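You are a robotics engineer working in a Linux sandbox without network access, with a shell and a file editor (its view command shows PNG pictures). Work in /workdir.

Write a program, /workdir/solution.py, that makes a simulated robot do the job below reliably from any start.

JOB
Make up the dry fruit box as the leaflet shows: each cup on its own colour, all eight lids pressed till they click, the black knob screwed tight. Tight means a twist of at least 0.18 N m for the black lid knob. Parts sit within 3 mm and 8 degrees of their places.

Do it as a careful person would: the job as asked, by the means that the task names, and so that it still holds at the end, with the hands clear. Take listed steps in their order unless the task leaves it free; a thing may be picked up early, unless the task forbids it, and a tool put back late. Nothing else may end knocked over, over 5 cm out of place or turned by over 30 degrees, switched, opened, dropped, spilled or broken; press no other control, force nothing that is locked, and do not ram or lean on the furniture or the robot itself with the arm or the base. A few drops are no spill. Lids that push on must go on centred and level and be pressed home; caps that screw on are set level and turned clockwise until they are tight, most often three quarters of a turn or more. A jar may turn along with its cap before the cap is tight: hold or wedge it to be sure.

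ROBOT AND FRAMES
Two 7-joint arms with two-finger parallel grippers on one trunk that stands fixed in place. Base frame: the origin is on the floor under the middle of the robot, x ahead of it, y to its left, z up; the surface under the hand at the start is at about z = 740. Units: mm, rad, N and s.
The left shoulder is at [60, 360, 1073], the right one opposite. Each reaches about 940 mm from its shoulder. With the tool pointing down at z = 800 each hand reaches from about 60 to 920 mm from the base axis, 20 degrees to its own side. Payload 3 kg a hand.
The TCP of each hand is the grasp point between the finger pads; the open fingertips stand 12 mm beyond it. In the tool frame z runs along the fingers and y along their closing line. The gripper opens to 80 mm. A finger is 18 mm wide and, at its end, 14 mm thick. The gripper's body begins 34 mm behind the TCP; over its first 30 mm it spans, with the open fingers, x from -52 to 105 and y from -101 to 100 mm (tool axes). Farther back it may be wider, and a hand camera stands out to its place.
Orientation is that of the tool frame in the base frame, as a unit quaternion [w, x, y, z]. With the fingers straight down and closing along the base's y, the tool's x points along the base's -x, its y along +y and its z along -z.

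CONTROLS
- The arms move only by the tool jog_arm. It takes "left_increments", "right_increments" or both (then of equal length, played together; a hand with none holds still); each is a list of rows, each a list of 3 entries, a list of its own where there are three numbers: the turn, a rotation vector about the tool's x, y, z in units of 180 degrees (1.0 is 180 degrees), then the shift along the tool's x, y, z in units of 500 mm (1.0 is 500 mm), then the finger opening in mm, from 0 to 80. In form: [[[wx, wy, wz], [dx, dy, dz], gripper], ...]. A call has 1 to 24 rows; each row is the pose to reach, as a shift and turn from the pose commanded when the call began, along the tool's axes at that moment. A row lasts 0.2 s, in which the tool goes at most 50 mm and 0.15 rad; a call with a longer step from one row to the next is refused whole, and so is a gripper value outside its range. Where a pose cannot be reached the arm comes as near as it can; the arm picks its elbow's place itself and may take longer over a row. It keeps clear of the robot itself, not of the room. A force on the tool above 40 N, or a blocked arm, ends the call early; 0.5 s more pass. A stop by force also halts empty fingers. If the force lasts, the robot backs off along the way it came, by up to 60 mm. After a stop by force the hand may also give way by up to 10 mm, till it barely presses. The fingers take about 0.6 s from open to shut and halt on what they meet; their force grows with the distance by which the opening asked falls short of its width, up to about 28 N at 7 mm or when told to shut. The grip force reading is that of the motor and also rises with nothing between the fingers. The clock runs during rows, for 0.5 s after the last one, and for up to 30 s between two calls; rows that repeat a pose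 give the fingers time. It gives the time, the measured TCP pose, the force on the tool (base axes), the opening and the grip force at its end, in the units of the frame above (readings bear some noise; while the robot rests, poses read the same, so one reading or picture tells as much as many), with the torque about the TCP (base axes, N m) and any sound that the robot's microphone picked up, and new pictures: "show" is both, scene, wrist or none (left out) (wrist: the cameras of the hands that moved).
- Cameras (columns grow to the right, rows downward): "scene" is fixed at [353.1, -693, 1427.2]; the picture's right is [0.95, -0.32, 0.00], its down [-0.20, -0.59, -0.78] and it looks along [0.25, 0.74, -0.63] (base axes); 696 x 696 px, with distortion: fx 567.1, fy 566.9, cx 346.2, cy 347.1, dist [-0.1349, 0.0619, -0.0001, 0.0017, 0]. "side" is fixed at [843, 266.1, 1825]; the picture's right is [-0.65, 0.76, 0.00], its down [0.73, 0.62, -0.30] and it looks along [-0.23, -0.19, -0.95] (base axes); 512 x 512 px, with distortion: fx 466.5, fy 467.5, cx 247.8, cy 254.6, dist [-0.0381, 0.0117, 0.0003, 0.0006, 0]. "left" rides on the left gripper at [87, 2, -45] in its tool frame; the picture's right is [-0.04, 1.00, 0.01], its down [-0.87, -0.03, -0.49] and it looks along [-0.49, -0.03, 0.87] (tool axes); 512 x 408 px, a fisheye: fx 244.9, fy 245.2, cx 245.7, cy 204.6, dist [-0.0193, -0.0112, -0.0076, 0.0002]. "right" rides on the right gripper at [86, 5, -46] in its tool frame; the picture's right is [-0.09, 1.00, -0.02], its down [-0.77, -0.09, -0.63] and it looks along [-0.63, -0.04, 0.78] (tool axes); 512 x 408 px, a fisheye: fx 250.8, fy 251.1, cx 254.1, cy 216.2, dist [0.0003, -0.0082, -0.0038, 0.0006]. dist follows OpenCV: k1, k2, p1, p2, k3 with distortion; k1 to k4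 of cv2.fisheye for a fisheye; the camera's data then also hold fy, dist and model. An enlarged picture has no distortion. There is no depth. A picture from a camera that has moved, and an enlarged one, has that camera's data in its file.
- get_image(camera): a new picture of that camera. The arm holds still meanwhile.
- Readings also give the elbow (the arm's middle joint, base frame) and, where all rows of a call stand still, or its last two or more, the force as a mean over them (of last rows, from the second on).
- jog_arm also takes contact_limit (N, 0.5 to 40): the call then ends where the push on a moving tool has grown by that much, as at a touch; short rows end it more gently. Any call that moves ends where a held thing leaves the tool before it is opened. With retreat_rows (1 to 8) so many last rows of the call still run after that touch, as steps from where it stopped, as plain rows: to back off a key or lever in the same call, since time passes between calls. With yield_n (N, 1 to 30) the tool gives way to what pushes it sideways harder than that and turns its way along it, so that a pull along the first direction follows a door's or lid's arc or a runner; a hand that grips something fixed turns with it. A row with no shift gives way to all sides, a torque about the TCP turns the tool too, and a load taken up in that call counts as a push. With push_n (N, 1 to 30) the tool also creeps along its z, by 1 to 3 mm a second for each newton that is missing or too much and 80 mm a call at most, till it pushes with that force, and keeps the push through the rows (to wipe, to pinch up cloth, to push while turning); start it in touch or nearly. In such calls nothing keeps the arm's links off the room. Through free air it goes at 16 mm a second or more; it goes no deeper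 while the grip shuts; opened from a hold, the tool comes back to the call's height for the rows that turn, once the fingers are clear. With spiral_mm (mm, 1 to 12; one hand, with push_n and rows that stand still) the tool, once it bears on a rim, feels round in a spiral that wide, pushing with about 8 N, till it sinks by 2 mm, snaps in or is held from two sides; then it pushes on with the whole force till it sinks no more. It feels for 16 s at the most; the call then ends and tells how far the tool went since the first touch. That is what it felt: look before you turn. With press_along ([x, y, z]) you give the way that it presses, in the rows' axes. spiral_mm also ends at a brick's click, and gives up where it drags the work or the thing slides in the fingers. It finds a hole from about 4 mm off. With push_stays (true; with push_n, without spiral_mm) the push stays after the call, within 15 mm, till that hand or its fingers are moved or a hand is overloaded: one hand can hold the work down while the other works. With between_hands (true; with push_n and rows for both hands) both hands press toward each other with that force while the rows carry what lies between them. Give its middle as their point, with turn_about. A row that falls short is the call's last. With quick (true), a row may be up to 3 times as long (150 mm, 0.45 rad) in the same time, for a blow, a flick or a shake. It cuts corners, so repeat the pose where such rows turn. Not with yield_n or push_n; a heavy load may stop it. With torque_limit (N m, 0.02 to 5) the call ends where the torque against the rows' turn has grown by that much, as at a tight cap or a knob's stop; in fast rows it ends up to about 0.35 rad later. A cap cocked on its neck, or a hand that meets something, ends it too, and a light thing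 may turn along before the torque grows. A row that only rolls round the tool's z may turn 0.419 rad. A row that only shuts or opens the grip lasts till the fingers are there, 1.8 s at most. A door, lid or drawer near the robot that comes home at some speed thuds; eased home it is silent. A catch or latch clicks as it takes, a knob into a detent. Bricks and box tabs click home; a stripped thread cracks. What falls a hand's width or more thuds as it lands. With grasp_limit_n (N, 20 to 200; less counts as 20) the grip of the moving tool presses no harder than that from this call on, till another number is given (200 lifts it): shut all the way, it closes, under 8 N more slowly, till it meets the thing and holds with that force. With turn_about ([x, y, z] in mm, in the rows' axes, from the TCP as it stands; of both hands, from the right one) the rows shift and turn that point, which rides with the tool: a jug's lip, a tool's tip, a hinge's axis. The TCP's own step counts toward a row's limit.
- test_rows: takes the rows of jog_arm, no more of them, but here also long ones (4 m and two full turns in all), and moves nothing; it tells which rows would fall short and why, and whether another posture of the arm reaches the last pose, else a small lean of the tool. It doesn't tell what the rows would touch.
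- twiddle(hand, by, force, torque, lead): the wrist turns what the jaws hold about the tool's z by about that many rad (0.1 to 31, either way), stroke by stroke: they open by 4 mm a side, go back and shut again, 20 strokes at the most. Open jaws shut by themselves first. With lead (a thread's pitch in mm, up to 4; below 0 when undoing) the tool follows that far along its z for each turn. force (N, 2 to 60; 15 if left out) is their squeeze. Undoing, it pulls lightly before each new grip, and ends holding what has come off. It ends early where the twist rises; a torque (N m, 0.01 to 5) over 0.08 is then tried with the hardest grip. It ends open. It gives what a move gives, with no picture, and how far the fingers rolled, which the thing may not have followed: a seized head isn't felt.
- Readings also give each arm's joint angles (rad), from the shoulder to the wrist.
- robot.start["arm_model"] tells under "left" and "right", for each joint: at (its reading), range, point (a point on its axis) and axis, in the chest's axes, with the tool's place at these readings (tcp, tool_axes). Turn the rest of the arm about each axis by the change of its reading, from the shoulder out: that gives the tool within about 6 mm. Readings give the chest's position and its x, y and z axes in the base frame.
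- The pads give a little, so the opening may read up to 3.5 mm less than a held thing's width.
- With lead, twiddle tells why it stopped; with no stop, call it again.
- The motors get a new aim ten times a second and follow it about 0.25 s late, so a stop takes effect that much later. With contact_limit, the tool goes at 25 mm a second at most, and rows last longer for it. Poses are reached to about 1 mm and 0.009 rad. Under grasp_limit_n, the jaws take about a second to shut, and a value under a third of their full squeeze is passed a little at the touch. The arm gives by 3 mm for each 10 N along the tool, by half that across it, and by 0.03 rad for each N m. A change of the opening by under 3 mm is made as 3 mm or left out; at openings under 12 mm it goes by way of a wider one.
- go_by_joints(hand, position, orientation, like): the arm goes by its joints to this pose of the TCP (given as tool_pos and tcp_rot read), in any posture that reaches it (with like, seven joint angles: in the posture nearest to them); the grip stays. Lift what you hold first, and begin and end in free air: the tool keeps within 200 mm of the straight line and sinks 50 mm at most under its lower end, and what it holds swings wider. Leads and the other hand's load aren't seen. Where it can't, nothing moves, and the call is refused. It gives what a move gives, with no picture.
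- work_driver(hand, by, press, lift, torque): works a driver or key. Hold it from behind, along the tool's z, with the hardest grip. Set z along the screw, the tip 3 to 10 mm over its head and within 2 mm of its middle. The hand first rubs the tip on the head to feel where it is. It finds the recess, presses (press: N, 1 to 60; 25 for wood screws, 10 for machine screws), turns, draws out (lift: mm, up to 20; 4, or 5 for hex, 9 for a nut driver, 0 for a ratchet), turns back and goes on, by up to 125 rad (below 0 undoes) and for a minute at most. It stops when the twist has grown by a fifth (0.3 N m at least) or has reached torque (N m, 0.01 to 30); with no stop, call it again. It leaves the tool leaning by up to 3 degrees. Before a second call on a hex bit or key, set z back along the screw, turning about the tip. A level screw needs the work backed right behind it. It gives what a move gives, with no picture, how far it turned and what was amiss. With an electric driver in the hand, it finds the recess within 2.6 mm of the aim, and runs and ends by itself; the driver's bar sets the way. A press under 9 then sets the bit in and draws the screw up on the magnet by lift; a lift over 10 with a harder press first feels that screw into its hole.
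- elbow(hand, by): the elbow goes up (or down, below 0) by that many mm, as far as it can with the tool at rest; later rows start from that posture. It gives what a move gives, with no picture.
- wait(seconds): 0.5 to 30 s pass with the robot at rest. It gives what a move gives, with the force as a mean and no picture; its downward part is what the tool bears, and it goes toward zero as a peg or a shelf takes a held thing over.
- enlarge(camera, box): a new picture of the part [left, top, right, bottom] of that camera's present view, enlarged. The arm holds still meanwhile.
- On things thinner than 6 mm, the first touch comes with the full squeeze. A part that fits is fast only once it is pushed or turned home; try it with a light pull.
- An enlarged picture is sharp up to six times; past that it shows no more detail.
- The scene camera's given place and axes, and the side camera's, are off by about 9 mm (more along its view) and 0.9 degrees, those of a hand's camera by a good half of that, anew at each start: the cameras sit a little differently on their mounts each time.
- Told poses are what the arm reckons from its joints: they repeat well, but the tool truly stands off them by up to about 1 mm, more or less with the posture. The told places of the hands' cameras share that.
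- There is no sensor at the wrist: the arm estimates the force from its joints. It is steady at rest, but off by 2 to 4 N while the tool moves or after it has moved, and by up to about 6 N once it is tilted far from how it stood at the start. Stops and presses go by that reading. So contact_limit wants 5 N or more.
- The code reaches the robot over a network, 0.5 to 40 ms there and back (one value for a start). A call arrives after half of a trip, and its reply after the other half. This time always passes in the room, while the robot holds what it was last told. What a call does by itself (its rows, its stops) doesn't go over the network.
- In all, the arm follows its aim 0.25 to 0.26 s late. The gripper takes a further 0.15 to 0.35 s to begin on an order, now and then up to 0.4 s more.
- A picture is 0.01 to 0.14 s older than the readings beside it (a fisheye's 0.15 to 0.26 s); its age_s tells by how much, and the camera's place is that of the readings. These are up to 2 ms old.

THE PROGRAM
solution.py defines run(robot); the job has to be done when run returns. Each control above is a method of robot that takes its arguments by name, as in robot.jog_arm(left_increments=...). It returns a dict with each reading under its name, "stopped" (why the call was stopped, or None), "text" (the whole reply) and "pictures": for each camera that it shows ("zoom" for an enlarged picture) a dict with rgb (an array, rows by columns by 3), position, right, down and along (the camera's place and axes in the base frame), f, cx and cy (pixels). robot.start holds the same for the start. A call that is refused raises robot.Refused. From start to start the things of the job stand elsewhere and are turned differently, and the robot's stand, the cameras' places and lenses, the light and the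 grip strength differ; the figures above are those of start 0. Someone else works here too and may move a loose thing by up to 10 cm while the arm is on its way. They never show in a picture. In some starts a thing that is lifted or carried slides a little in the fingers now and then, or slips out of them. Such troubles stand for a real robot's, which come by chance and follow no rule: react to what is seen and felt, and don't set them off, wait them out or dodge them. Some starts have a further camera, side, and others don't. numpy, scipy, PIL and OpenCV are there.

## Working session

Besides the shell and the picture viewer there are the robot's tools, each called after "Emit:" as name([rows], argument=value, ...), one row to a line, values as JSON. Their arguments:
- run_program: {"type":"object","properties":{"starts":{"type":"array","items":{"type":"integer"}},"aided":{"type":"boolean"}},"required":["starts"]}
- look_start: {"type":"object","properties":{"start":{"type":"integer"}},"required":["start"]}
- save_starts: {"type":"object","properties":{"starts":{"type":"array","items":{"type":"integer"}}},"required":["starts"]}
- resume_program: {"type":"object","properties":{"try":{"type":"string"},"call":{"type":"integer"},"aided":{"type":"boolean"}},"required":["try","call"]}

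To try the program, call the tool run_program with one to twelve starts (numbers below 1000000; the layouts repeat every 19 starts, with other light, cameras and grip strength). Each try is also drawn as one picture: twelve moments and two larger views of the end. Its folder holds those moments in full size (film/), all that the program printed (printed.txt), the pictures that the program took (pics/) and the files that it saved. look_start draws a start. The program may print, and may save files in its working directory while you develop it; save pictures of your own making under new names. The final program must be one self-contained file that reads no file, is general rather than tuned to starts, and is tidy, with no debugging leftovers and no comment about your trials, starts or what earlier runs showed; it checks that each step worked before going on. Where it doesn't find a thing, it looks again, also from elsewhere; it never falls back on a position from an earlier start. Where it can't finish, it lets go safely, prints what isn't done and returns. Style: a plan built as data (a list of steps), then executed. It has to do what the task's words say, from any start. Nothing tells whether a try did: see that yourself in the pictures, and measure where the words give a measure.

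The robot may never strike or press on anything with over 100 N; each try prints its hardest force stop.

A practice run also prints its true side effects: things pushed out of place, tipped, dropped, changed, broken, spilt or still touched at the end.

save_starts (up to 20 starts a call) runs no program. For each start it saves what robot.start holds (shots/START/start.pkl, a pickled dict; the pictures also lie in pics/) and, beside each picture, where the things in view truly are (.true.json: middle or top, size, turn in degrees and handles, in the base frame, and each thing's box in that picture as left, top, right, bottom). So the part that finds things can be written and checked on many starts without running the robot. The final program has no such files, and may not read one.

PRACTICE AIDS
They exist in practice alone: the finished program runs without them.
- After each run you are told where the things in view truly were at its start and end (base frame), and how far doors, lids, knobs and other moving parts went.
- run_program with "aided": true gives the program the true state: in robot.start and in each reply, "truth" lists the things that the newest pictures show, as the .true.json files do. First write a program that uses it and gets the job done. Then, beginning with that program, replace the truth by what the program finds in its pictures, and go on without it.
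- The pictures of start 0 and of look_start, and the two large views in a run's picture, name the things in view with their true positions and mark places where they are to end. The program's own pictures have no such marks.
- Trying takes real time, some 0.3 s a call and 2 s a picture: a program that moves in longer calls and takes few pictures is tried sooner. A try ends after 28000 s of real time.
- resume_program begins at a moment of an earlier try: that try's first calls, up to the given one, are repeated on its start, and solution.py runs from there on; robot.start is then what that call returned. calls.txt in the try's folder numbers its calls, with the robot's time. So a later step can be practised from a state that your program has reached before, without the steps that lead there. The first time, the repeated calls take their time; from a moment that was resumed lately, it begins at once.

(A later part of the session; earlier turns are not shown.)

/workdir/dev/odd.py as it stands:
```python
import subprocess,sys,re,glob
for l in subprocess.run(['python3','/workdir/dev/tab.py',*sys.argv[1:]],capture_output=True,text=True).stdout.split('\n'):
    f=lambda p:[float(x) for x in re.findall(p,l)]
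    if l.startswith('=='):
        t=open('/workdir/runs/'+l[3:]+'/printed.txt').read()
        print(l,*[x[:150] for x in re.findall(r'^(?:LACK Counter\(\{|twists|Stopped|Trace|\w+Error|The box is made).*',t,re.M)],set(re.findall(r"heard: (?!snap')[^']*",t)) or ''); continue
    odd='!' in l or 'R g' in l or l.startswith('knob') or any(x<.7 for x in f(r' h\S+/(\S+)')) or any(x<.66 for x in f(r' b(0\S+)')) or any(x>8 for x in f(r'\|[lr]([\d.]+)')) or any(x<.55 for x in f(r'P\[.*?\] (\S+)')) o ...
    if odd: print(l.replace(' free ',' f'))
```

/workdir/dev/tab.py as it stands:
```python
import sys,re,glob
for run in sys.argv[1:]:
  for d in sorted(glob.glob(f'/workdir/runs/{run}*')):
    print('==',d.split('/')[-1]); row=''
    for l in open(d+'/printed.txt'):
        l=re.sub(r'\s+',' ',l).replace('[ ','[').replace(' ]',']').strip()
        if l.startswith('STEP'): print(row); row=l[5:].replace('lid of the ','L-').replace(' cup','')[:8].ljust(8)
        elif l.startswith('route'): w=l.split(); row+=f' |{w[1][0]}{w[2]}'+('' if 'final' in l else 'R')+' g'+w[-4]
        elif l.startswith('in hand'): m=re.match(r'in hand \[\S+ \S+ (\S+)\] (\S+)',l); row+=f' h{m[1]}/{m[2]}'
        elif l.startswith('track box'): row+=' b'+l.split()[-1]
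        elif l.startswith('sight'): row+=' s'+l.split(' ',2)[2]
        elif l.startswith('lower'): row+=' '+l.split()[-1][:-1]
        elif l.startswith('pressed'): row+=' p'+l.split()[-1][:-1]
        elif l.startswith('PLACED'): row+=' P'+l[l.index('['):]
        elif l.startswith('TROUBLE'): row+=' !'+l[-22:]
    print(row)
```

Emit:
run_program(starts=[122,123,124,125,126,127,128,129,130,131,132])

```text
start 122: the program ran to its end; ended at 833 s after 402 calls; force stops 0; side effects: none; picture: runs/023_start122/film.png
truly, at the start (base frame, mm): red cashew cup middle [603.0, -212.0, 765.0], turned -70.0 degrees; blue almond cup middle [690.0, -275.0, 765.0], turned 64.0 degrees; yellow raisin cup middle [482.0, -343.0, 765.0], turned -26.0 degrees; purple pistachio cup middle [499.0, -211.0, 765.0], turned -165.0 degrees; orange cardamom cup middle [688.0, -465.0, 765.0], turned -42.0 degrees; green melon seed cup middle [610.0, -304.0, 765.0], turned -151.0 degrees; white date cup middle [576.0, -383.0, 765.0], turned 148.0 degrees; brass knob collar middle [423.0, -131.0, 749.0], turned -105.0 degrees; small clear cup lid middle [716.0, 62.0, 760.0], turned 138.0 degrees; small clear cup lid middle [632.0, 69.0, 760.0], turned -74.0 degrees; small clear cup lid middle [523.0, 268.0, 760.0], turned -134.0 degrees; small clear cup lid middle [523.0, 188.0, 760.0], turned 57.0 degrees; small clear cup lid middle [531.0, 114.0, 760.0], turned -57.0 degrees; small clear cup lid middle [496.0, 10.0, 760.0], turned 52.0 degrees; small clear cup lid middle [479.0, -84.0, 760.0], turned 118.0 degrees; large window lid middle [683.0, 209.0, 765.0], turned -142.0 degrees
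truly, at the end (base frame, mm): red cashew cup middle [639.0, -77.0, 769.0], turned -145.0 degrees; blue almond cup middle [702.0, -82.0, 769.0], turned 75.0 degrees; yellow raisin cup middle [667.0, -135.0, 769.0], turned 79.0 degrees; purple pistachio cup middle [602.0, -130.0, 769.0], turned -137.0 degrees; orange cardamom cup middle [575.0, -73.0, 769.0], turned -64.0 degrees; green melon seed cup middle [611.0, -20.0, 769.0], turned -34.0 degrees; white date cup middle [675.0, -25.0, 769.0], turned -151.0 degrees; brass knob collar middle [639.0, -77.0, 821.0], turned -99.0 degrees; small clear cup lid middle [667.0, -135.0, 793.0], turned -107.0 degrees; small clear cup lid middle [639.0, -77.0, 793.0], turned 15.0 degrees; small clear cup lid middle [611.0, -20.0, 793.0], turned -160.0 degrees; small clear cup lid middle [675.0, -25.0, 793.0], turned 72.0 degrees; small clear cup lid middle [575.0, -73.0, 793.0], turned -45.0 degrees; small clear cup lid middle [602.0, -130.0, 793.0], turned 79.0 degrees; small clear cup lid middle [702.0, -82.0, 793.0], turned 109.0 degrees; large window lid middle [639.0, -77.0, 818.0], turned -149.0 degrees

start 123: the program ran to its end; ended at 882 s after 439 calls; force stops 0; side effects: none; picture: runs/023_start123/film.png
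truly, at the start (base frame, mm): red cashew cup middle [780.0, -181.0, 777.0], turned 0.0 degrees; blue almond cup middle [653.0, -267.0, 777.0], turned 20.0 degrees; yellow raisin cup middle [734.0, -269.0, 777.0], turned 88.0 degrees; purple pistachio cup middle [573.0, -333.0, 777.0], turned 130.0 degrees; orange cardamom cup middle [757.0, -426.0, 765.0], turned 95.0 degrees; green melon seed cup middle [707.0, -171.0, 777.0], turned -79.0 degrees; white date cup middle [589.0, -152.0, 777.0], turned 160.0 degrees; brass knob collar middle [512.0, -30.0, 766.0], turned -72.0 degrees; small clear cup lid middle [793.0, 117.0, 772.0], turned 85.0 degrees; small clear cup lid middle [724.0, 150.0, 772.0], turned 153.0 degrees; small clear cup lid middle [612.0, 454.0, 767.0], turned 161.0 degrees; small clear cup lid middle [608.0, 296.0, 772.0], turned 171.0 degrees; small clear cup lid middle [590.0, 203.0, 772.0], turned -6.0 degrees; small clear cup lid middle [575.0, 130.0, 772.0], turned -35.0 degrees; small clear cup lid middle [541.0, 29.0, 772.0], turned 130.0 degrees; large window lid middle [773.0, 307.0, 777.0], turned -108.0 degrees
truly, at the end (base frame, mm): red cashew cup middle [720.0, 8.0, 781.0], turned 27.0 degrees; blue almond cup middle [777.0, -5.0, 781.0], turned 7.0 degrees; yellow raisin cup middle [737.0, -48.0, 781.0], turned -173.0 degrees; purple pistachio cup middle [680.0, -35.0, 781.0], turned 155.0 degrees; orange cardamom cup middle [663.0, 21.0, 781.0], turned 77.0 degrees; green melon seed cup middle [703.0, 63.0, 781.0], turned 24.0 degrees; white date cup middle [760.0, 50.0, 781.0], turned 22.0 degrees; brass knob collar middle [720.0, 8.0, 828.0], turned -68.0 degrees; small clear cup lid middle [720.0, 8.0, 802.0],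 turned -168.0 degrees; small clear cup lid middle [777.0, -5.0, 802.0], turned -160.0 degrees; small clear cup lid middle [703.0, 63.0, 802.0], turned 34.0 degrees; small clear cup lid middle [760.0, 50.0, 802.0], turned -177.0 degrees; small clear cup lid middle [663.0, 21.0, 802.0], turned -26.0 degrees; small clear cup lid middle [680.0, -35.0, 802.0], turned -24.0 degrees; small clear cup lid middle [737.0, -48.0, 802.0], turned 87.0 degrees; large window lid middle [720.0, 8.0, 825.0], turned -115.0 degrees

start 124: the program ran to its end; ended at 733 s after 412 calls; force stops 0; side effects: none; picture: runs/023_start124/film.png
truly, at the start (base frame, mm): red cashew cup middle [590.0, 9.0, 766.0], turned 31.0 degrees; blue almond cup middle [687.0, -103.0, 766.0], turned -134.0 degrees; yellow raisin cup middle [526.0, -11.0, 766.0], turned 65.0 degrees; purple pistachio cup middle [597.0, -102.0, 766.0], turned -141.0 degrees; orange cardamom cup middle [499.0, -97.0, 766.0], turned 113.0 degrees; green melon seed cup middle [575.0, 89.0, 766.0], turned 124.0 degrees; white date cup middle [692.0, 42.0, 766.0], turned 136.0 degrees; brass knob collar middle [424.0, 130.0, 755.0], turned 117.0 degrees; small clear cup lid middle [653.0, 383.0, 761.0], turned -137.0 degrees; small clear cup lid middle [571.0, 384.0, 761.0], turned 136.0 degrees; small clear cup lid middle [383.0, 573.0, 761.0], turned 40.0 degrees; small clear cup lid middle [432.0, 474.0, 761.0], turned 130.0 degrees; small clear cup lid middle [439.0, 388.0, 761.0], turned -36.0 degrees; small clear cup lid middle [445.0, 285.0, 761.0], turned 11.0 degrees; small clear cup lid middle [447.0, 199.0, 761.0], turned -14.0 degrees; large window lid middle [564.0, 549.0, 766.0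], turned -2.0 degrees
truly, at the end (base frame, mm): red cashew cup middle [597.0, 241.0, 770.0], turned 47.0 degrees; blue almond cup middle [659.0, 250.0, 770.0], turned -114.0 degrees; yellow raisin cup middle [636.0, 192.0, 770.0], turned 8.0 degrees; purple pistachio cup middle [574.0, 184.0, 770.0], turned -86.0 degrees; orange cardamom cup middle [535.0, 232.0, 770.0], turned 116.0 degrees; green melon seed cup middle [558.0, 291.0, 770.0], turned 123.0 degrees; white date cup middle [620.0, 300.0, 770.0], turned 36.0 degrees; brass knob collar middle [597.0, 242.0, 821.0], turned 114.0 degrees; small clear cup lid middle [659.0, 250.0, 794.0], turned -16.0 degrees; small clear cup lid middle [597.0, 241.0, 794.0], turned -159.0 degrees; small clear cup lid middle [558.0, 291.0, 794.0], turned 17.0 degrees; small clear cup lid middle [620.0, 300.0, 794.0], turned 163.0 degrees; small clear cup lid middle [535.0, 232.0, 794.0], turned -23.0 degrees; small clear cup lid middle [574.0, 184.0, 794.0], turned 50.0 degrees; small clear cup lid middle [636.0, 192.0, 794.0], turned -22.0 degrees; large window lid middle [597.0, 241.0, 818.0], turned -9.0 degrees

start 125: the program ran to its end; ended at 950 s after 461 calls; force stops 0; side effects: none; picture: runs/023_start125/film.png
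truly, at the start (base frame, mm): red cashew cup middle [731.0, -198.0, 763.0], turned 175.0 degrees; blue almond cup middle [551.0, 75.0, 763.0], turned -55.0 degrees; yellow raisin cup middle [690.0, 137.0, 763.0], turned 79.0 degrees; purple pistachio cup middle [766.0, 107.0, 763.0], turned -69.0 degrees; orange cardamom cup middle [555.0, -296.0, 763.0], turned 55.0 degrees; green melon seed cup middle [585.0, 234.0, 763.0], turned 114.0 degrees; white date cup middle [523.0, -190.0, 763.0], turned 3.0 degrees; brass knob collar middle [527.0, -84.0, 752.0], turned 95.0 degrees; small clear cup lid middle [595.0, -399.0, 758.0], turned 144.0 degrees; small clear cup lid middle [555.0, -15.0, 758.0], turned 125.0 degrees; small clear cup lid middle [555.0, 320.0, 758.0], turned 66.0 degrees; small clear cup lid middle [690.0, -375.0, 758.0], turned 151.0 degrees; small clear cup lid middle [592.0, 142.0, 758.0], turned -122.0 degrees; small clear cup lid middle [787.0, -360.0, 758.0], turned 47.0 degrees; small clear cup lid middle [679.0, -255.0, 758.0], turned -117.0 degrees; large window lid middle [750.0, 262.0, 762.0], turned 116.0 degrees
truly, at the end (base frame, mm): red cashew cup middle [716.0, -30.0, 766.0], turned 170.0 degrees; blue almond cup middle [777.0, -29.0, 766.0], turned -51.0 degrees; yellow raisin cup middle [747.0, -82.0, 766.0], turned -30.0 degrees; purple pistachio cup middle [685.0, -83.0, 766.0], turned -63.0 degrees; orange cardamom cup middle [655.0, -31.0, 766.0], turned 47.0 degrees; green melon seed cup middle [685.0, 23.0, 766.0], turned 55.0 degrees; white date cup middle [746.0, 23.0, 766.0], turned 81.0 degrees; brass knob collar middle [716.0, -30.0, 816.0], turned 95.0 degrees; small clear cup lid middle [685.0, 23.0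, 789.0], turned 117.0 degrees; small clear cup lid middle [716.0, -30.0, 789.0], turned 131.0 degrees; small clear cup lid middle [746.0, 23.0, 789.0], turned 102.0 degrees; small clear cup lid middle [655.0, -31.0, 789.0], turned 155.0 degrees; small clear cup lid middle [777.0, -29.0, 789.0], turned -113.0 degrees; small clear cup lid middle [685.0, -83.0, 789.0], turned 79.0 degrees; small clear cup lid middle [747.0, -82.0, 789.0], turned -152.0 degrees; large window lid middle [716.0, -30.0, 814.0], turned 123.0 degrees

start 126: the program ran to its end; ended at 932 s after 460 calls; force stops 0; side effects: none; picture: runs/023_start126/film.png
truly, at the start (base frame, mm): red cashew cup middle [671.0, -255.0, 761.0], turned -171.0 degrees; blue almond cup middle [833.0, 83.0, 761.0], turned -164.0 degrees; yellow raisin cup middle [687.0, -178.0, 761.0], turned 92.0 degrees; purple pistachio cup middle [649.0, 394.0, 761.0], turned -111.0 degrees; orange cardamom cup middle [557.0, -42.0, 761.0], turned 100.0 degrees; green melon seed cup middle [726.0, -330.0, 761.0], turned -179.0 degrees; white date cup middle [668.0, -439.0, 761.0], turned 173.0 degrees; brass knob collar middle [509.0, -103.0, 749.0], turned -94.0 degrees; small clear cup lid middle [634.0, 189.0, 756.0], turned -6.0 degrees; small clear cup lid middle [745.0, 129.0, 756.0], turned -132.0 degrees; small clear cup lid middle [573.0, -208.0, 756.0], turned -80.0 degrees; small clear cup lid middle [639.0, 277.0, 756.0], turned 78.0 degrees; small clear cup lid middle [786.0, -239.0, 756.0], turned -158.0 degrees; small clear cup lid middle [577.0, 82.0, 756.0], turned -150.0 degrees; small clear cup lid middle [744.0, -407.0, 756.0], turned -122.0 degrees; large window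 lid middle [800.0, 269.0, 760.0], turned 170.0 degrees
truly, at the end (base frame, mm): red cashew cup middle [733.0, -34.0, 765.0], turned 154.0 degrees; blue almond cup middle [796.0, -51.0, 765.0], turned -125.0 degrees; yellow raisin cup middle [750.0, -97.0, 765.0], turned 129.0 degrees; purple pistachio cup middle [686.0, -80.0, 765.0], turned -76.0 degrees; orange cardamom cup middle [669.0, -17.0, 765.0], turned 71.0 degrees; green melon seed cup middle [716.0, 30.0, 765.0], turned -76.0 degrees; white date cup middle [779.0, 12.0, 765.0], turned -150.0 degrees; brass knob collar middle [733.0, -34.0, 818.0], turned -136.0 degrees; small clear cup lid middle [669.0, -17.0, 789.0], turned -1.0 degrees; small clear cup lid middle [733.0, -34.0, 789.0], turned -70.0 degrees; small clear cup lid middle [686.0, -80.0, 789.0], turned -68.0 degrees; small clear cup lid middle [779.0, 12.0, 789.0], turned 89.0 degrees; small clear cup lid middle [750.0, -97.0, 789.0], turned -157.0 degrees; small clear cup lid middle [796.0, -51.0, 789.0], turned -156.0 degrees; small clear cup lid middle [716.0, 30.0, 789.0], turned -154.0 degrees; large window lid middle [733.0, -34.0, 815.0], turned 169.0 degrees

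start 127: the program ran to its end; ended at 810 s after 396 calls; force stops 0; side effects: none; picture: runs/023_start127/film.png
truly, at the start (base frame, mm): red cashew cup middle [625.0, -288.0, 768.0], turned 10.0 degrees; blue almond cup middle [727.0, -24.0, 768.0], turned 123.0 degrees; yellow raisin cup middle [543.0, -140.0, 768.0], turned 70.0 degrees; purple pistachio cup middle [529.0, -73.0, 768.0], turned 40.0 degrees; orange cardamom cup middle [752.0, -240.0, 768.0], turned 132.0 degrees; green melon seed cup middle [600.0, -51.0, 768.0], turned -88.0 degrees; white date cup middle [641.0, -223.0, 768.0], turned -48.0 degrees; brass knob collar middle [475.0, -180.0, 757.0], turned 22.0 degrees; small clear cup lid middle [664.0, 262.0, 763.0], turned 18.0 degrees; small clear cup lid middle [568.0, 258.0, 763.0], turned -63.0 degrees; small clear cup lid middle [345.0, 514.0, 758.0], turned -163.0 degrees; small clear cup lid middle [451.0, 376.0, 763.0], turned 154.0 degrees; small clear cup lid middle [448.0, 294.0, 763.0], turned -6.0 degrees; small clear cup lid middle [482.0, 175.0, 763.0], turned 112.0 degrees; small clear cup lid middle [447.0, 100.0, 763.0], turned 144.0 degrees; large window lid middle [582.0, 443.0, 768.0], turned -170.0 degrees
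truly, at the end (base frame, mm): red cashew cup middle [615.0, 124.0, 772.0], turned -22.0 degrees; blue almond cup middle [676.0, 133.0, 772.0], turned 138.0 degrees; yellow raisin cup middle [655.0, 76.0, 772.0], turned 44.0 degrees; purple pistachio cup middle [593.0, 66.0, 772.0], turned 93.0 degrees; orange cardamom cup middle [554.0, 113.0, 772.0], turned 130.0 degrees; green melon seed cup middle [576.0, 171.0, 772.0], turned -137.0 degrees; white date cup middle [637.0, 181.0, 772.0], turned 25.0 degrees; brass knob collar middle [615.0, 123.0, 822.0], turned 18.0 degrees; small clear cup lid middle [655.0, 76.0, 795.0], turned 122.0 degrees; small clear cup lid middle [676.0, 133.0, 795.0], turned -14.0 degrees; small clear cup lid middle [576.0, 171.0, 795.0], turned -140.0 degrees; small clear cup lid middle [637.0, 181.0, 795.0], turned -169.0 degrees; small clear cup lid middle [554.0, 113.0, 795.0], turned -10.0 degrees; small clear cup lid middle [615.0, 124.0, 795.0], turned 117.0 degrees; small clear cup lid middle [593.0, 66.0, 795.0], turned 175.0 degrees; large window lid middle [615.0, 123.0, 819.0], turned -174.0 degrees

start 128: the program ran to its end; ended at 786 s after 394 calls; force stops 0; side effects: none; picture: runs/023_start128/film.png
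truly, at the start (base frame, mm): red cashew cup middle [665.0, 422.0, 775.0], turned -174.0 degrees; blue almond cup middle [553.0, 89.0, 775.0], turned 29.0 degrees; yellow raisin cup middle [459.0, 422.0, 775.0], turned 174.0 degrees; purple pistachio cup middle [577.0, 425.0, 775.0], turned -57.0 degrees; orange cardamom cup middle [621.0, -135.0, 775.0], turned -170.0 degrees; green melon seed cup middle [647.0, -19.0, 775.0], turned 158.0 degrees; white date cup middle [750.0, -69.0, 775.0], turned -78.0 degrees; brass knob collar middle [459.0, -47.0, 753.0], turned -136.0 degrees; small clear cup lid middle [636.0, 80.0, 770.0], turned 141.0 degrees; small clear cup lid middle [706.0, 123.0, 770.0], turned 51.0 degrees; small clear cup lid middle [406.0, 643.0, 770.0], turned 34.0 degrees; small clear cup lid middle [405.0, 569.0, 770.0], turned 46.0 degrees; small clear cup lid middle [553.0, 5.0, 770.0], turned 140.0 degrees; small clear cup lid middle [446.0, 339.0, 770.0], turned 142.0 degrees; small clear cup lid middle [438.0, 198.0, 770.0], turned -16.0 degrees; large window lid middle [591.0, 573.0, 774.0], turned -165.0 degrees
truly, at the end (base frame, mm): red cashew cup middle [628.0, 272.0, 779.0], turned -100.0 degrees; blue almond cup middle [689.0, 277.0, 779.0], turned 10.0 degrees; yellow raisin cup middle [663.0, 221.0, 779.0], turned 143.0 degrees; purple pistachio cup middle [603.0, 216.0, 779.0], turned 38.0 degrees; orange cardamom cup middle [567.0, 266.0, 779.0], turned 178.0 degrees; green melon seed cup middle [593.0, 322.0, 779.0], turned 95.0 degrees; white date cup middle [654.0, 328.0, 779.0], turned 7.0 degrees; brass knob collar middle [628.0, 272.0, 829.0], turned -139.0 degrees; small clear cup lid middle [663.0, 221.0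, 802.0], turned 157.0 degrees; small clear cup lid middle [628.0, 272.0, 802.0], turned 63.0 degrees; small clear cup lid middle [593.0, 322.0, 802.0], turned 10.0 degrees; small clear cup lid middle [654.0, 328.0, 802.0], turned 75.0 degrees; small clear cup lid middle [567.0, 266.0, 802.0], turned 148.0 degrees; small clear cup lid middle [689.0, 277.0, 802.0], turned 153.0 degrees; small clear cup lid middle [603.0, 216.0, 802.0], turned 26.0 degrees; large window lid middle [628.0, 272.0, 826.0], turned -173.0 degrees

start 129: the program ran to its end; ended at 882 s after 449 calls; force stops 0; side effects: none; picture: runs/023_start129/film.png
truly, at the start (base frame, mm): red cashew cup middle [650.0, -103.0, 758.0], turned -107.0 degrees; blue almond cup middle [590.0, -158.0, 758.0], turned 139.0 degrees; yellow raisin cup middle [459.0, 96.0, 758.0], turned 152.0 degrees; purple pistachio cup middle [474.0, 330.0, 758.0], turned 69.0 degrees; orange cardamom cup middle [604.0, -354.0, 752.0], turned 178.0 degrees; green melon seed cup middle [620.0, 196.0, 758.0], turned 47.0 degrees; white date cup middle [522.0, -149.0, 758.0], turned -118.0 degrees; brass knob collar middle [409.0, -311.0, 747.0], turned 128.0 degrees; small clear cup lid middle [491.0, 177.0, 753.0], turned -146.0 degrees; small clear cup lid middle [679.0, -308.0, 753.0], turned -63.0 degrees; small clear cup lid middle [461.0, 488.0, 749.0], turned -54.0 degrees; small clear cup lid middle [697.0, 214.0, 753.0], turned 97.0 degrees; small clear cup lid middle [514.0, 257.0, 753.0], turned 159.0 degrees; small clear cup lid middle [592.0, -265.0, 753.0], turned -44.0 degrees; small clear cup lid middle [724.0, -126.0, 753.0], turned -41.0 degrees; large window lid middle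 [664.0, 380.0, 757.0], turned -36.0 degrees
truly, at the end (base frame, mm): red cashew cup middle [634.0, 65.0, 761.0], turned 178.0 degrees; blue almond cup middle [692.0, 62.0, 761.0], turned 130.0 degrees; yellow raisin cup middle [661.0, 13.0, 761.0], turned 79.0 degrees; purple pistachio cup middle [602.0, 16.0, 761.0], turned 111.0 degrees; orange cardamom cup middle [576.0, 67.0, 761.0], turned 79.0 degrees; green melon seed cup middle [607.0, 116.0, 761.0], turned 36.0 degrees; white date cup middle [666.0, 114.0, 761.0], turned 130.0 degrees; brass knob collar middle [634.0, 65.0, 809.0], turned 142.0 degrees; small clear cup lid middle [692.0, 62.0, 783.0], turned -140.0 degrees; small clear cup lid middle [666.0, 114.0, 783.0], turned -43.0 degrees; small clear cup lid middle [607.0, 116.0, 783.0], turned -6.0 degrees; small clear cup lid middle [634.0, 65.0, 783.0], turned 64.0 degrees; small clear cup lid middle [602.0, 16.0, 783.0], turned -176.0 degrees; small clear cup lid middle [576.0, 67.0, 783.0], turned -38.0 degrees; small clear cup lid middle [661.0, 13.0, 783.0], turned -70.0 degrees; large window lid middle [634.0, 65.0, 806.0], turned -30.0 degrees

start 130: the program ran to its end; ended at 860 s after 426 calls; force stops 0; side effects: none; picture: runs/023_start130/film.png
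truly, at the start (base frame, mm): red cashew cup middle [637.0, 197.0, 759.0], turned -62.0 degrees; blue almond cup middle [487.0, -253.0, 759.0], turned -51.0 degrees; yellow raisin cup middle [607.0, 99.0, 759.0], turned -38.0 degrees; purple pistachio cup middle [816.0, 29.0, 759.0], turned 11.0 degrees; orange cardamom cup middle [685.0, -508.0, 759.0], turned -68.0 degrees; green melon seed cup middle [591.0, -333.0, 759.0], turned 29.0 degrees; white date cup middle [743.0, -282.0, 759.0], turned -165.0 degrees; brass knob collar middle [515.0, -149.0, 749.0], turned -49.0 degrees; small clear cup lid middle [601.0, -234.0, 755.0], turned -15.0 degrees; small clear cup lid middle [702.0, 34.0, 755.0], turned 69.0 degrees; small clear cup lid middle [601.0, 356.0, 749.0], turned -19.0 degrees; small clear cup lid middle [681.0, -348.0, 755.0], turned -83.0 degrees; small clear cup lid middle [552.0, -57.0, 755.0], turned 5.0 degrees; small clear cup lid middle [599.0, 24.0, 755.0], turned -47.0 degrees; small clear cup lid middle [463.0, -443.0, 755.0], turned -11.0 degrees; large window lid middle [780.0, 195.0, 759.0], turned -47.0 degrees
truly, at the end (base frame, mm): red cashew cup middle [704.0, -101.0, 763.0], turned 106.0 degrees; blue almond cup middle [760.0, -115.0, 763.0], turned -71.0 degrees; yellow raisin cup middle [720.0, -157.0, 763.0], turned 63.0 degrees; purple pistachio cup middle [663.0, -142.0, 763.0], turned -152.0 degrees; orange cardamom cup middle [648.0, -87.0, 763.0], turned 151.0 degrees; green melon seed cup middle [689.0, -45.0, 763.0], turned 128.0 degrees; white date cup middle [745.0, -59.0, 763.0], turned -113.0 degrees; brass knob collar middle [705.0, -101.0, 810.0], turned -52.0 degrees; small clear cup lid middle [663.0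, -142.0, 785.0], turned -21.0 degrees; small clear cup lid middle [704.0, -101.0, 785.0], turned 114.0 degrees; small clear cup lid middle [689.0, -45.0, 785.0], turned 11.0 degrees; small clear cup lid middle [648.0, -87.0, 785.0], turned -61.0 degrees; small clear cup lid middle [760.0, -115.0, 785.0], turned 6.0 degrees; small clear cup lid middle [720.0, -157.0, 785.0], turned -57.0 degrees; small clear cup lid middle [745.0, -59.0, 785.0], turned 10.0 degrees; large window lid middle [704.0, -101.0, 807.0], turned -78.0 degrees

start 131: the program ran to its end; ended at 916 s after 443 calls; force stops 0; side effects: none; picture: runs/023_start131/film.png
truly, at the start (base frame, mm): red cashew cup middle [711.0, -537.0, 768.0], turned 10.0 degrees; blue almond cup middle [804.0, -363.0, 768.0], turned 165.0 degrees; yellow raisin cup middle [588.0, -248.0, 768.0], turned 16.0 degrees; purple pistachio cup middle [507.0, -377.0, 768.0], turned -35.0 degrees; orange cardamom cup middle [805.0, -439.0, 765.0], turned -5.0 degrees; green melon seed cup middle [659.0, -348.0, 768.0], turned -135.0 degrees; white date cup middle [594.0, -521.0, 768.0], turned 170.0 degrees; brass knob collar middle [576.0, -180.0, 757.0], turned 160.0 degrees; small clear cup lid middle [831.0, -4.0, 763.0], turned 137.0 degrees; small clear cup lid middle [755.0, 10.0, 763.0], turned -98.0 degrees; small clear cup lid middle [617.0, 256.0, 762.0], turned 81.0 degrees; small clear cup lid middle [644.0, 149.0, 763.0], turned 170.0 degrees; small clear cup lid middle [639.0, 57.0, 763.0], turned 10.0 degrees; small clear cup lid middle [625.0, -21.0, 763.0], turned 70.0 degrees; small clear cup lid middle [536.0, -97.0, 761.0], turned 170.0 degrees; large window lid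 middle [819.0, 156.0, 768.0], turned 14.0 degrees
truly, at the end (base frame, mm): red cashew cup middle [742.0, -136.0, 772.0], turned 14.0 degrees; blue almond cup middle [807.0, -151.0, 772.0], turned -162.0 degrees; yellow raisin cup middle [762.0, -199.0, 772.0], turned 105.0 degrees; purple pistachio cup middle [698.0, -185.0, 772.0], turned -2.0 degrees; orange cardamom cup middle [678.0, -123.0, 772.0], turned 168.0 degrees; green melon seed cup middle [722.0, -74.0, 772.0], turned -20.0 degrees; white date cup middle [787.0, -88.0, 772.0], turned -127.0 degrees; brass knob collar middle [742.0, -137.0, 826.0], turned 145.0 degrees; small clear cup lid middle [807.0, -151.0, 797.0], turned 157.0 degrees; small clear cup lid middle [742.0, -136.0, 797.0], turned -17.0 degrees; small clear cup lid middle [722.0, -74.0, 797.0], turned 52.0 degrees; small clear cup lid middle [787.0, -88.0, 797.0], turned 169.0 degrees; small clear cup lid middle [678.0, -123.0, 797.0], turned 32.0 degrees; small clear cup lid middle [762.0, -199.0, 797.0], turned 71.0 degrees; small clear cup lid middle [698.0, -185.0, 797.0], turned -173.0 degrees; large window lid middle [742.0, -137.0, 823.0], turned -45.0 degrees

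start 132: the program ran to its end; ended at 791 s after 397 calls; force stops 0; side effects: none; picture: runs/023_start132/film.png
truly, at the start (base frame, mm): red cashew cup middle [496.0, -35.0, 764.0], turned 29.0 degrees; blue almond cup middle [595.0, 0.0, 764.0], turned -41.0 degrees; yellow raisin cup middle [617.0, -86.0, 764.0], turned 105.0 degrees; purple pistachio cup middle [530.0, -171.0, 764.0], turned -34.0 degrees; orange cardamom cup middle [805.0, -236.0, 759.0], turned 156.0 degrees; green melon seed cup middle [702.0, -46.0, 764.0], turned 115.0 degrees; white date cup middle [651.0, -210.0, 764.0], turned 140.0 degrees; brass knob collar middle [428.0, -55.0, 754.0], turned -101.0 degrees; small clear cup lid middle [627.0, 252.0, 760.0], turned 84.0 degrees; small clear cup lid middle [541.0, 263.0, 760.0], turned -45.0 degrees; small clear cup lid middle [284.0, 465.0, 754.0], turned 58.0 degrees; small clear cup lid middle [411.0, 324.0, 760.0], turned -95.0 degrees; small clear cup lid middle [410.0, 253.0, 760.0], turned -110.0 degrees; small clear cup lid middle [424.0, 186.0, 760.0], turned -74.0 degrees; small clear cup lid middle [425.0, 109.0, 760.0], turned 140.0 degrees; large window lid middle [547.0, 400.0, 764.0], turned -93.0 degrees
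truly, at the end (base frame, mm): red cashew cup middle [592.0, 127.0, 768.0], turned 10.0 degrees; blue almond cup middle [648.0, 140.0, 768.0], turned -95.0 degrees; yellow raisin cup middle [630.0, 85.0, 768.0], turned 53.0 degrees; purple pistachio cup middle [574.0, 73.0, 768.0], turned 19.0 degrees; orange cardamom cup middle [536.0, 116.0, 768.0], turned -22.0 degrees; green melon seed cup middle [554.0, 170.0, 768.0], turned -120.0 degrees; white date cup middle [609.0, 182.0, 768.0], turned -141.0 degrees; brass knob collar middle [591.0, 128.0, 815.0], turned -105.0 degrees; small clear cup lid middle [592.0, 127.0, 790.0], turned 24.0 degrees; small clear cup lid middle [648.0, 140.0, 790.0], turned 8.0 degrees; small clear cup lid middle [554.0, 170.0, 790.0], turned 48.0 degrees; small clear cup lid middle [609.0, 182.0, 790.0], turned -65.0 degrees; small clear cup lid middle [536.0, 116.0, 790.0], turned -122.0 degrees; small clear cup lid middle [574.0, 73.0, 790.0], turned -41.0 degrees; small clear cup lid middle [630.0, 85.0, 790.0], turned 115.0 degrees; large window lid middle [592.0, 128.0, 812.0], turned -88.0 degrees
```

```bash
cd /workdir; python3 dev/odd.py 023 | cut -c1-380
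```

```text
== 023_start122 twists 0.13 [0.36 0.53 0.38] The box is made up. 
orange   |r1.5 g3.6 h0.2/0.93 b0.6 14.4 8.9 8.6 p1.2 P[-0.6 -0.1 0.6] 0.96 f0 1 0.96 b0.82
white    |r2.2 g2.8 h-6.3/0.85 b0.88 14.5 11.2 9.4 p-0.6 P[-0.1 1.7 0.1] 0.9 f0 0 0.92 b0.77
knob     |r0.0 g19.7 h0.9/0.97 b0.97 s[-0.2 0.4 -1.2] 0.9 14.1 8.7 8.7 P[0.9 0.4 -0.1] 1.0 f0 0 1.0
== 023_start123 twists -0.12 [0.22 0.36 0.45] The box is made up. 
red      |r0.0 g38.1 !s now the measured one |r0.0 g38.1 h-0.4/0.91 b0.95 14.8 6.8 0.2 P[0.5 -0.2 0.2] 0.86 f0 0 0.85 b0.95
L-yellow |r0.1 g5.7 !no longer where it was |r0.1 g5.7 h-0.2/0.91 b0.94 s[-0.5 0.5 0.4] 0.79 12.1 0.7 p-0.7 P[0.1 0.2 0.] 0.97 f0 0 0.97
orange   |r2.2 g2.3 h0.1/0.94 b0.61 14.6 8.2 7.9 p0.9 P[-3.2 -1.1 0.7] 0.96 f0 1 0.96 b0.85
green    |r5.9 g-1.7 h-5.6/0.76 b0.87 15.2 7.3 8.1 p0.5 P[-0.3 0. 0.3] 0.91 f0 1 0.89 b0.77
window l |l0.0 g29.9 !s now the measured one |l0.0 g29.9 h0.7/0.94 b0.66 12.7 2.1 1.9 p0.7 P[1. -0.2 0.1] 0.92 f0 0 0.9
knob     |r0.0 g17.9 h1.3/0.92 b0.99 s[-0.1 0.5 -1.2] 0.9 15.1 7.3 7.3 P[0.6 -2.4 -0.2] 0.98 f0 0 1.0
== 023_start124 twists -0.05 [0.34 0.57 0.54] The box is made up. 
blue     |l0.2 g5.1 !no longer where it was |l0.9 g5.3 h-0.7/0.94 b0.96 14.6 7.8 -0.4 P[-0.1 0.6 0.1] 0.96 f0 0 0.97 b0.91
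orange   |l1.7 g3.1 h-0.1/0.95 b0.58 15.4 1.2 P[-0. -0.1 0.8] 0.97 f0 1 0.96 b0.85
L-orange |l0.1 g10.2 !no longer where it was |l0.0 g10.2 h-0.1/0.91 b0.86 s[-0.3 -0.2 1.1] 0.77 11.8 1.1 p-2.7 P[0.1 -0.3 0.1] 0.95 f1 0 0.96
white    |l2.6 g2.2 h0.2/0.93 b0.61 15.3 0.5 P[-0.5 -0.3 -0.3] 1.0 f1 -1 1.0 b0.91
green    |l4.8 g-0.9 h-0.4/0.89 b0.59 15.3 9. 8.8 p1.2 P[0.7 -1.4 -0.6] 0.76 f1 0 0.84 b0.93
knob     |l0.0 g19.2 |l0.0 g19.2 h1.3/0.89 b0.96 s[-0.1 0.7 -1.1] 0.92 15. 5.9 5.9 P[-2.3 -1.9 -0.1] 0.94 f0 0 0.94
== 023_start125 twists -0.16 [0.28 0.32 0.34] The box is made up. 
blue     |r0.8 g5.2 ! come up with the hand |r0.8 g5.2 h-0.6/0.95 b0.94 14.9 -0.5 P[-0.1 0.6 -0.2] 0.96 f0 0 0.96 b0.91
yellow   |l2.5 g4.4 !rs did not close on it |l2.7 g4.4 !no longer where it was |r2.3 g2.8 !s now the measured one |l8.4R g24.6 |l9.2R g24.6 h-0.1/0.88 5.5 0. -0.2 |r2.0 g2.8 |r1.8 g2.8 h-0.6/0.97 b0.84 14.4 0.4 P[1. -0.2 0.7] 0.99 f0 1 0.99 b0.89
purple   |l3.0 g1.0 h-1.3/0.95 b0.65 14.7 -0.6 P[0.3 -2.5 0.2] 0.88 f0 0 0.89 b0.87
orange   |r1.6 g2.8 h-1.2/0.97 b0.6 14.3 7.7 7.8 p0.3 P[-1.3 -0.7 1.1] 0.99 f0 2 0.98 b0.81
green    |l5.1 g-1.2 h-0.6/0.89 b0.52 15.5 -0.3 P[1.3 0.2 0.3] 0.83 f0 0 0.82 b0.87
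knob     |r0.0 g18.7 h0.5/0.9 b0.99 s[-0.4 0.4 -0.9] 0.91 14.7 7.6 7.5 P[1.5 -1.3 -0.3] 0.89 f1 0 0.87
== 023_start126 twists 0.08 [0.2  0.35 0.38] The box is made up. 
blue     |l9.8R g9.0 h-0.7/0.79 5.3 4.5 4.5 |r1.9 g4.5 h-0.8/0.93 b0.89 15.1 8.2 7.1 p-0.4 P[3. -0.3 0.3] 0.93 f0 1 0.94 b0.87
purple   |l2.7 g1.9 h-0.1/0.93 b0.57 14.9 8.2 8.6 p0.8 P[1.1 -1. 1.2] 0.91 f0 1 0.94 b0.86
orange   |l1.5 g3.9 |l1.5 g3.9 h-0.4/0.95 b0.62 15.2 7.9 7.6 p0.1 P[0.5 0.8 0.4] 0.9 f0 1 0.9 b0.8
L-green  |r0.1 g4.7 h-0.2/0.82 b0.6 s[2.6 -3. -1.7] 0.3 27.9 28.2 28.1 !n cup it did not click 15.2 -2.1 -2.3 |l0.1 g4.7 |l0.0 g4.7 h-0.2/0.84 b0.82 s[-0.1 0.7 1.3] 0.66 12.5 0.3 p-8.8 P[-0.7 0.4 -0.1] 0.94 f1 0 0.96
collar   |r0.0 g9.9 !no longer where it was |r2.6 g9.9 |r0.1 g9.9 h0.7/0.81 b0.94 s[0.1 0.6 -1.4] 0.8 24.7 0.3 P[0.4 -0.1 0.1] 0.88 f0 0 0.88 b0.94
knob     |r0.0 g20.1 h0.9/0.88 b0.96 s[0.3 0.2 -1.4] 0.91 14.4 8.8 8.8 P[0.8 0.9 -0.3] 1.0 f0 0 1.0
== 023_start127 twists 0.09 [0.18 0.3  0.65] The box is made up. 
orange   |r1.6 g2.5 h-0.3/0.95 b0.59 15. 0. P[-0.8 -0.6 0.5] 0.95 f0 1 0.97 b0.81
green    |l4.9 g-1.1 h-0.6/0.83 b0.56 15.5 0.8 P[1. 0.4 0.2] 0.76 f1 -1 0.8 b0.86
knob     |r0.0 g18.9 h0.5/0.93 b0.98 s[0.1 0.6 -1.2] 0.92 14.3 8.6 8.6 P[0.5 -1.3 0.] 0.97 f0 0 0.95
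== 023_start128 twists -0.01 [0.38 0.5  0.63] The box is made up. 
L-red    |l0.1 g10.8 h-4.6/0.86 b0.87 s[-1. -0.5 0.9] 0.8 11.7 0.6 p-1.2 P[0.7 -0.3 -0.5] 0.96 f0 0 0.96
purple   |l2.9 g0.8 h-4.2/0.88 b0.65 14.3 0.8 P[-0.3 -0.2 0.4] 0.86 f0 1 0.87 b0.77
orange   |l1.7 g2.4 h-0.6/0.94 b0.58 14.8 7.2 0.2 P[0.1 -0.2 0.7] 0.9 f0 1 0.91 b0.77
L-purple |l0.0 g6.3 h-6.2/0.88 b0.8 s[-1.1 0.2 1.] 0.7 11.9 0.4 p-2.4 P[0.6 -0.2 -0.1] 0.99 f0 0 0.98
green    |l5.0 g-1.1 h-1.1/0.83 b0.56 15.7 8. 7.2 p0.4 P[2.3 -1. -0.6] 0.76 f1 -2 0.74 b0.84
knob     |l0.0 g18.8 h1./0.81 b0.98 s[0.2 0.2 -1.] 0.95 14.4 6.8 6.8 P[3.9 -0.5 -0.1] 0.97 f0 0 0.97
== 023_start129 twists 0.09 [0.16 0.4  0.43] The box is made up. 
red      |l0.0 g38.2 !s now the measured one |r0.1 g38.2 h-0.3/0.92 b0.92 14.6 7.6 7.6 p0.3 P[-0.2 0. 0.7] 0.85 f0 1 0.86 b0.95
yellow   |l2.1 g2.4 !no longer where it was |l3.5 g2.4 |l2.1 g2.4 ! come up with the hand |l2.1 g2.4 h-0.3/0.8 b0.96 15.5 -0.1 P[1.3 -1. 0.1] 0.82 f0 0 0.83 b0.93
green    |l5.8 g-1.6 h0.1/0.82 b0.58 15.6 9. 9.5 p1.8 P[0.7 0.1 0.3] 0.83 f1 0 0.83 b0.8
collar   |l0.0 g8.9 !no longer where it was |l0.1 g8.9 |l0.1 g8.9 h1.1/0.85 b0.99 s[0.2 0. -1.4] 0.87 25. 0.9 P[-0.1 -0.4 -0.2] 0.91 f0 0 0.88 b0.94
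knob     |r0.0 g18.0 h1.2/0.9 b0.97 s[0.3 -0.5 -1.2] 0.88 15.5 8.2 8.2 P[2.8 3.4 -0.3] 1.0 f0 0 1.0
== 023_start130 twists -0.05 [0.21 0.3  0.37] The box is made up. 
purple   |l8.5R g39.1 !rs did not close on it |r9.1R g16.9 !no longer where it was |r5.6 g1.9 |r4.5 g0.9 h-0.2/0.93 b0.71 14.4 0.2 P[-0.2 -1.9 0.4] 0.9 f0 1 0.91 b0.86
knob     |r0.2 g17.7 |r0.0 g17.7 h1.2/0.94 b0.99 s[-0.3 0.5 -1.] 0.95 14.5 7.7 7.9 P[1.7 -0.2 -0.] 0.95 f0 0 0.95
== 023_start131 twists 0.03 [0.05 0.2  0.58] The box is made up. 
L-blue   |l11.6R g41.2 h1.4/0.95 6.4 1.1 1. |r0.1 g11.5 h-0.9/0.66 b0.89 s[-0.4 -0. 0.6] 0.95 12.2 0.4 p-1.3 P[-0.3 0.5 -0.1] 0.98 f0 0 0.98
window l |l2.1 g33.7 h0.9/0.92 b0.63 12.8 2.8 2.9 p-1.5 P[-1. -0.4 0.5] 0.91 f0 1 0.9
knob     |r0.0 g20.2 h0.6/0.93 b0.95 s[-0.3 0.1 -1.2] 0.88 14.7 8.6 8.6 P[2.5 -0.6 -0.1] 0.85 f0 0 0.87
== 023_start132 twists 0.13 [0.05 0.26 0.49 0.47] The box is made up. 
orange   |r6.3 g2.5 h-1.1/0.51 b0.96 15.1 2.3 2.3 P[0.6 0.3 0.3] 0.86 f0 1 0.87 b0.83
knob     |r0.0 g17.6 h1.1/0.97 b0.94 s[0.1 0.4 -1.] 0.91 14.7 7.8 7.8 P[1.3 2. -0.2] 1.0 f0 0 1.0
```

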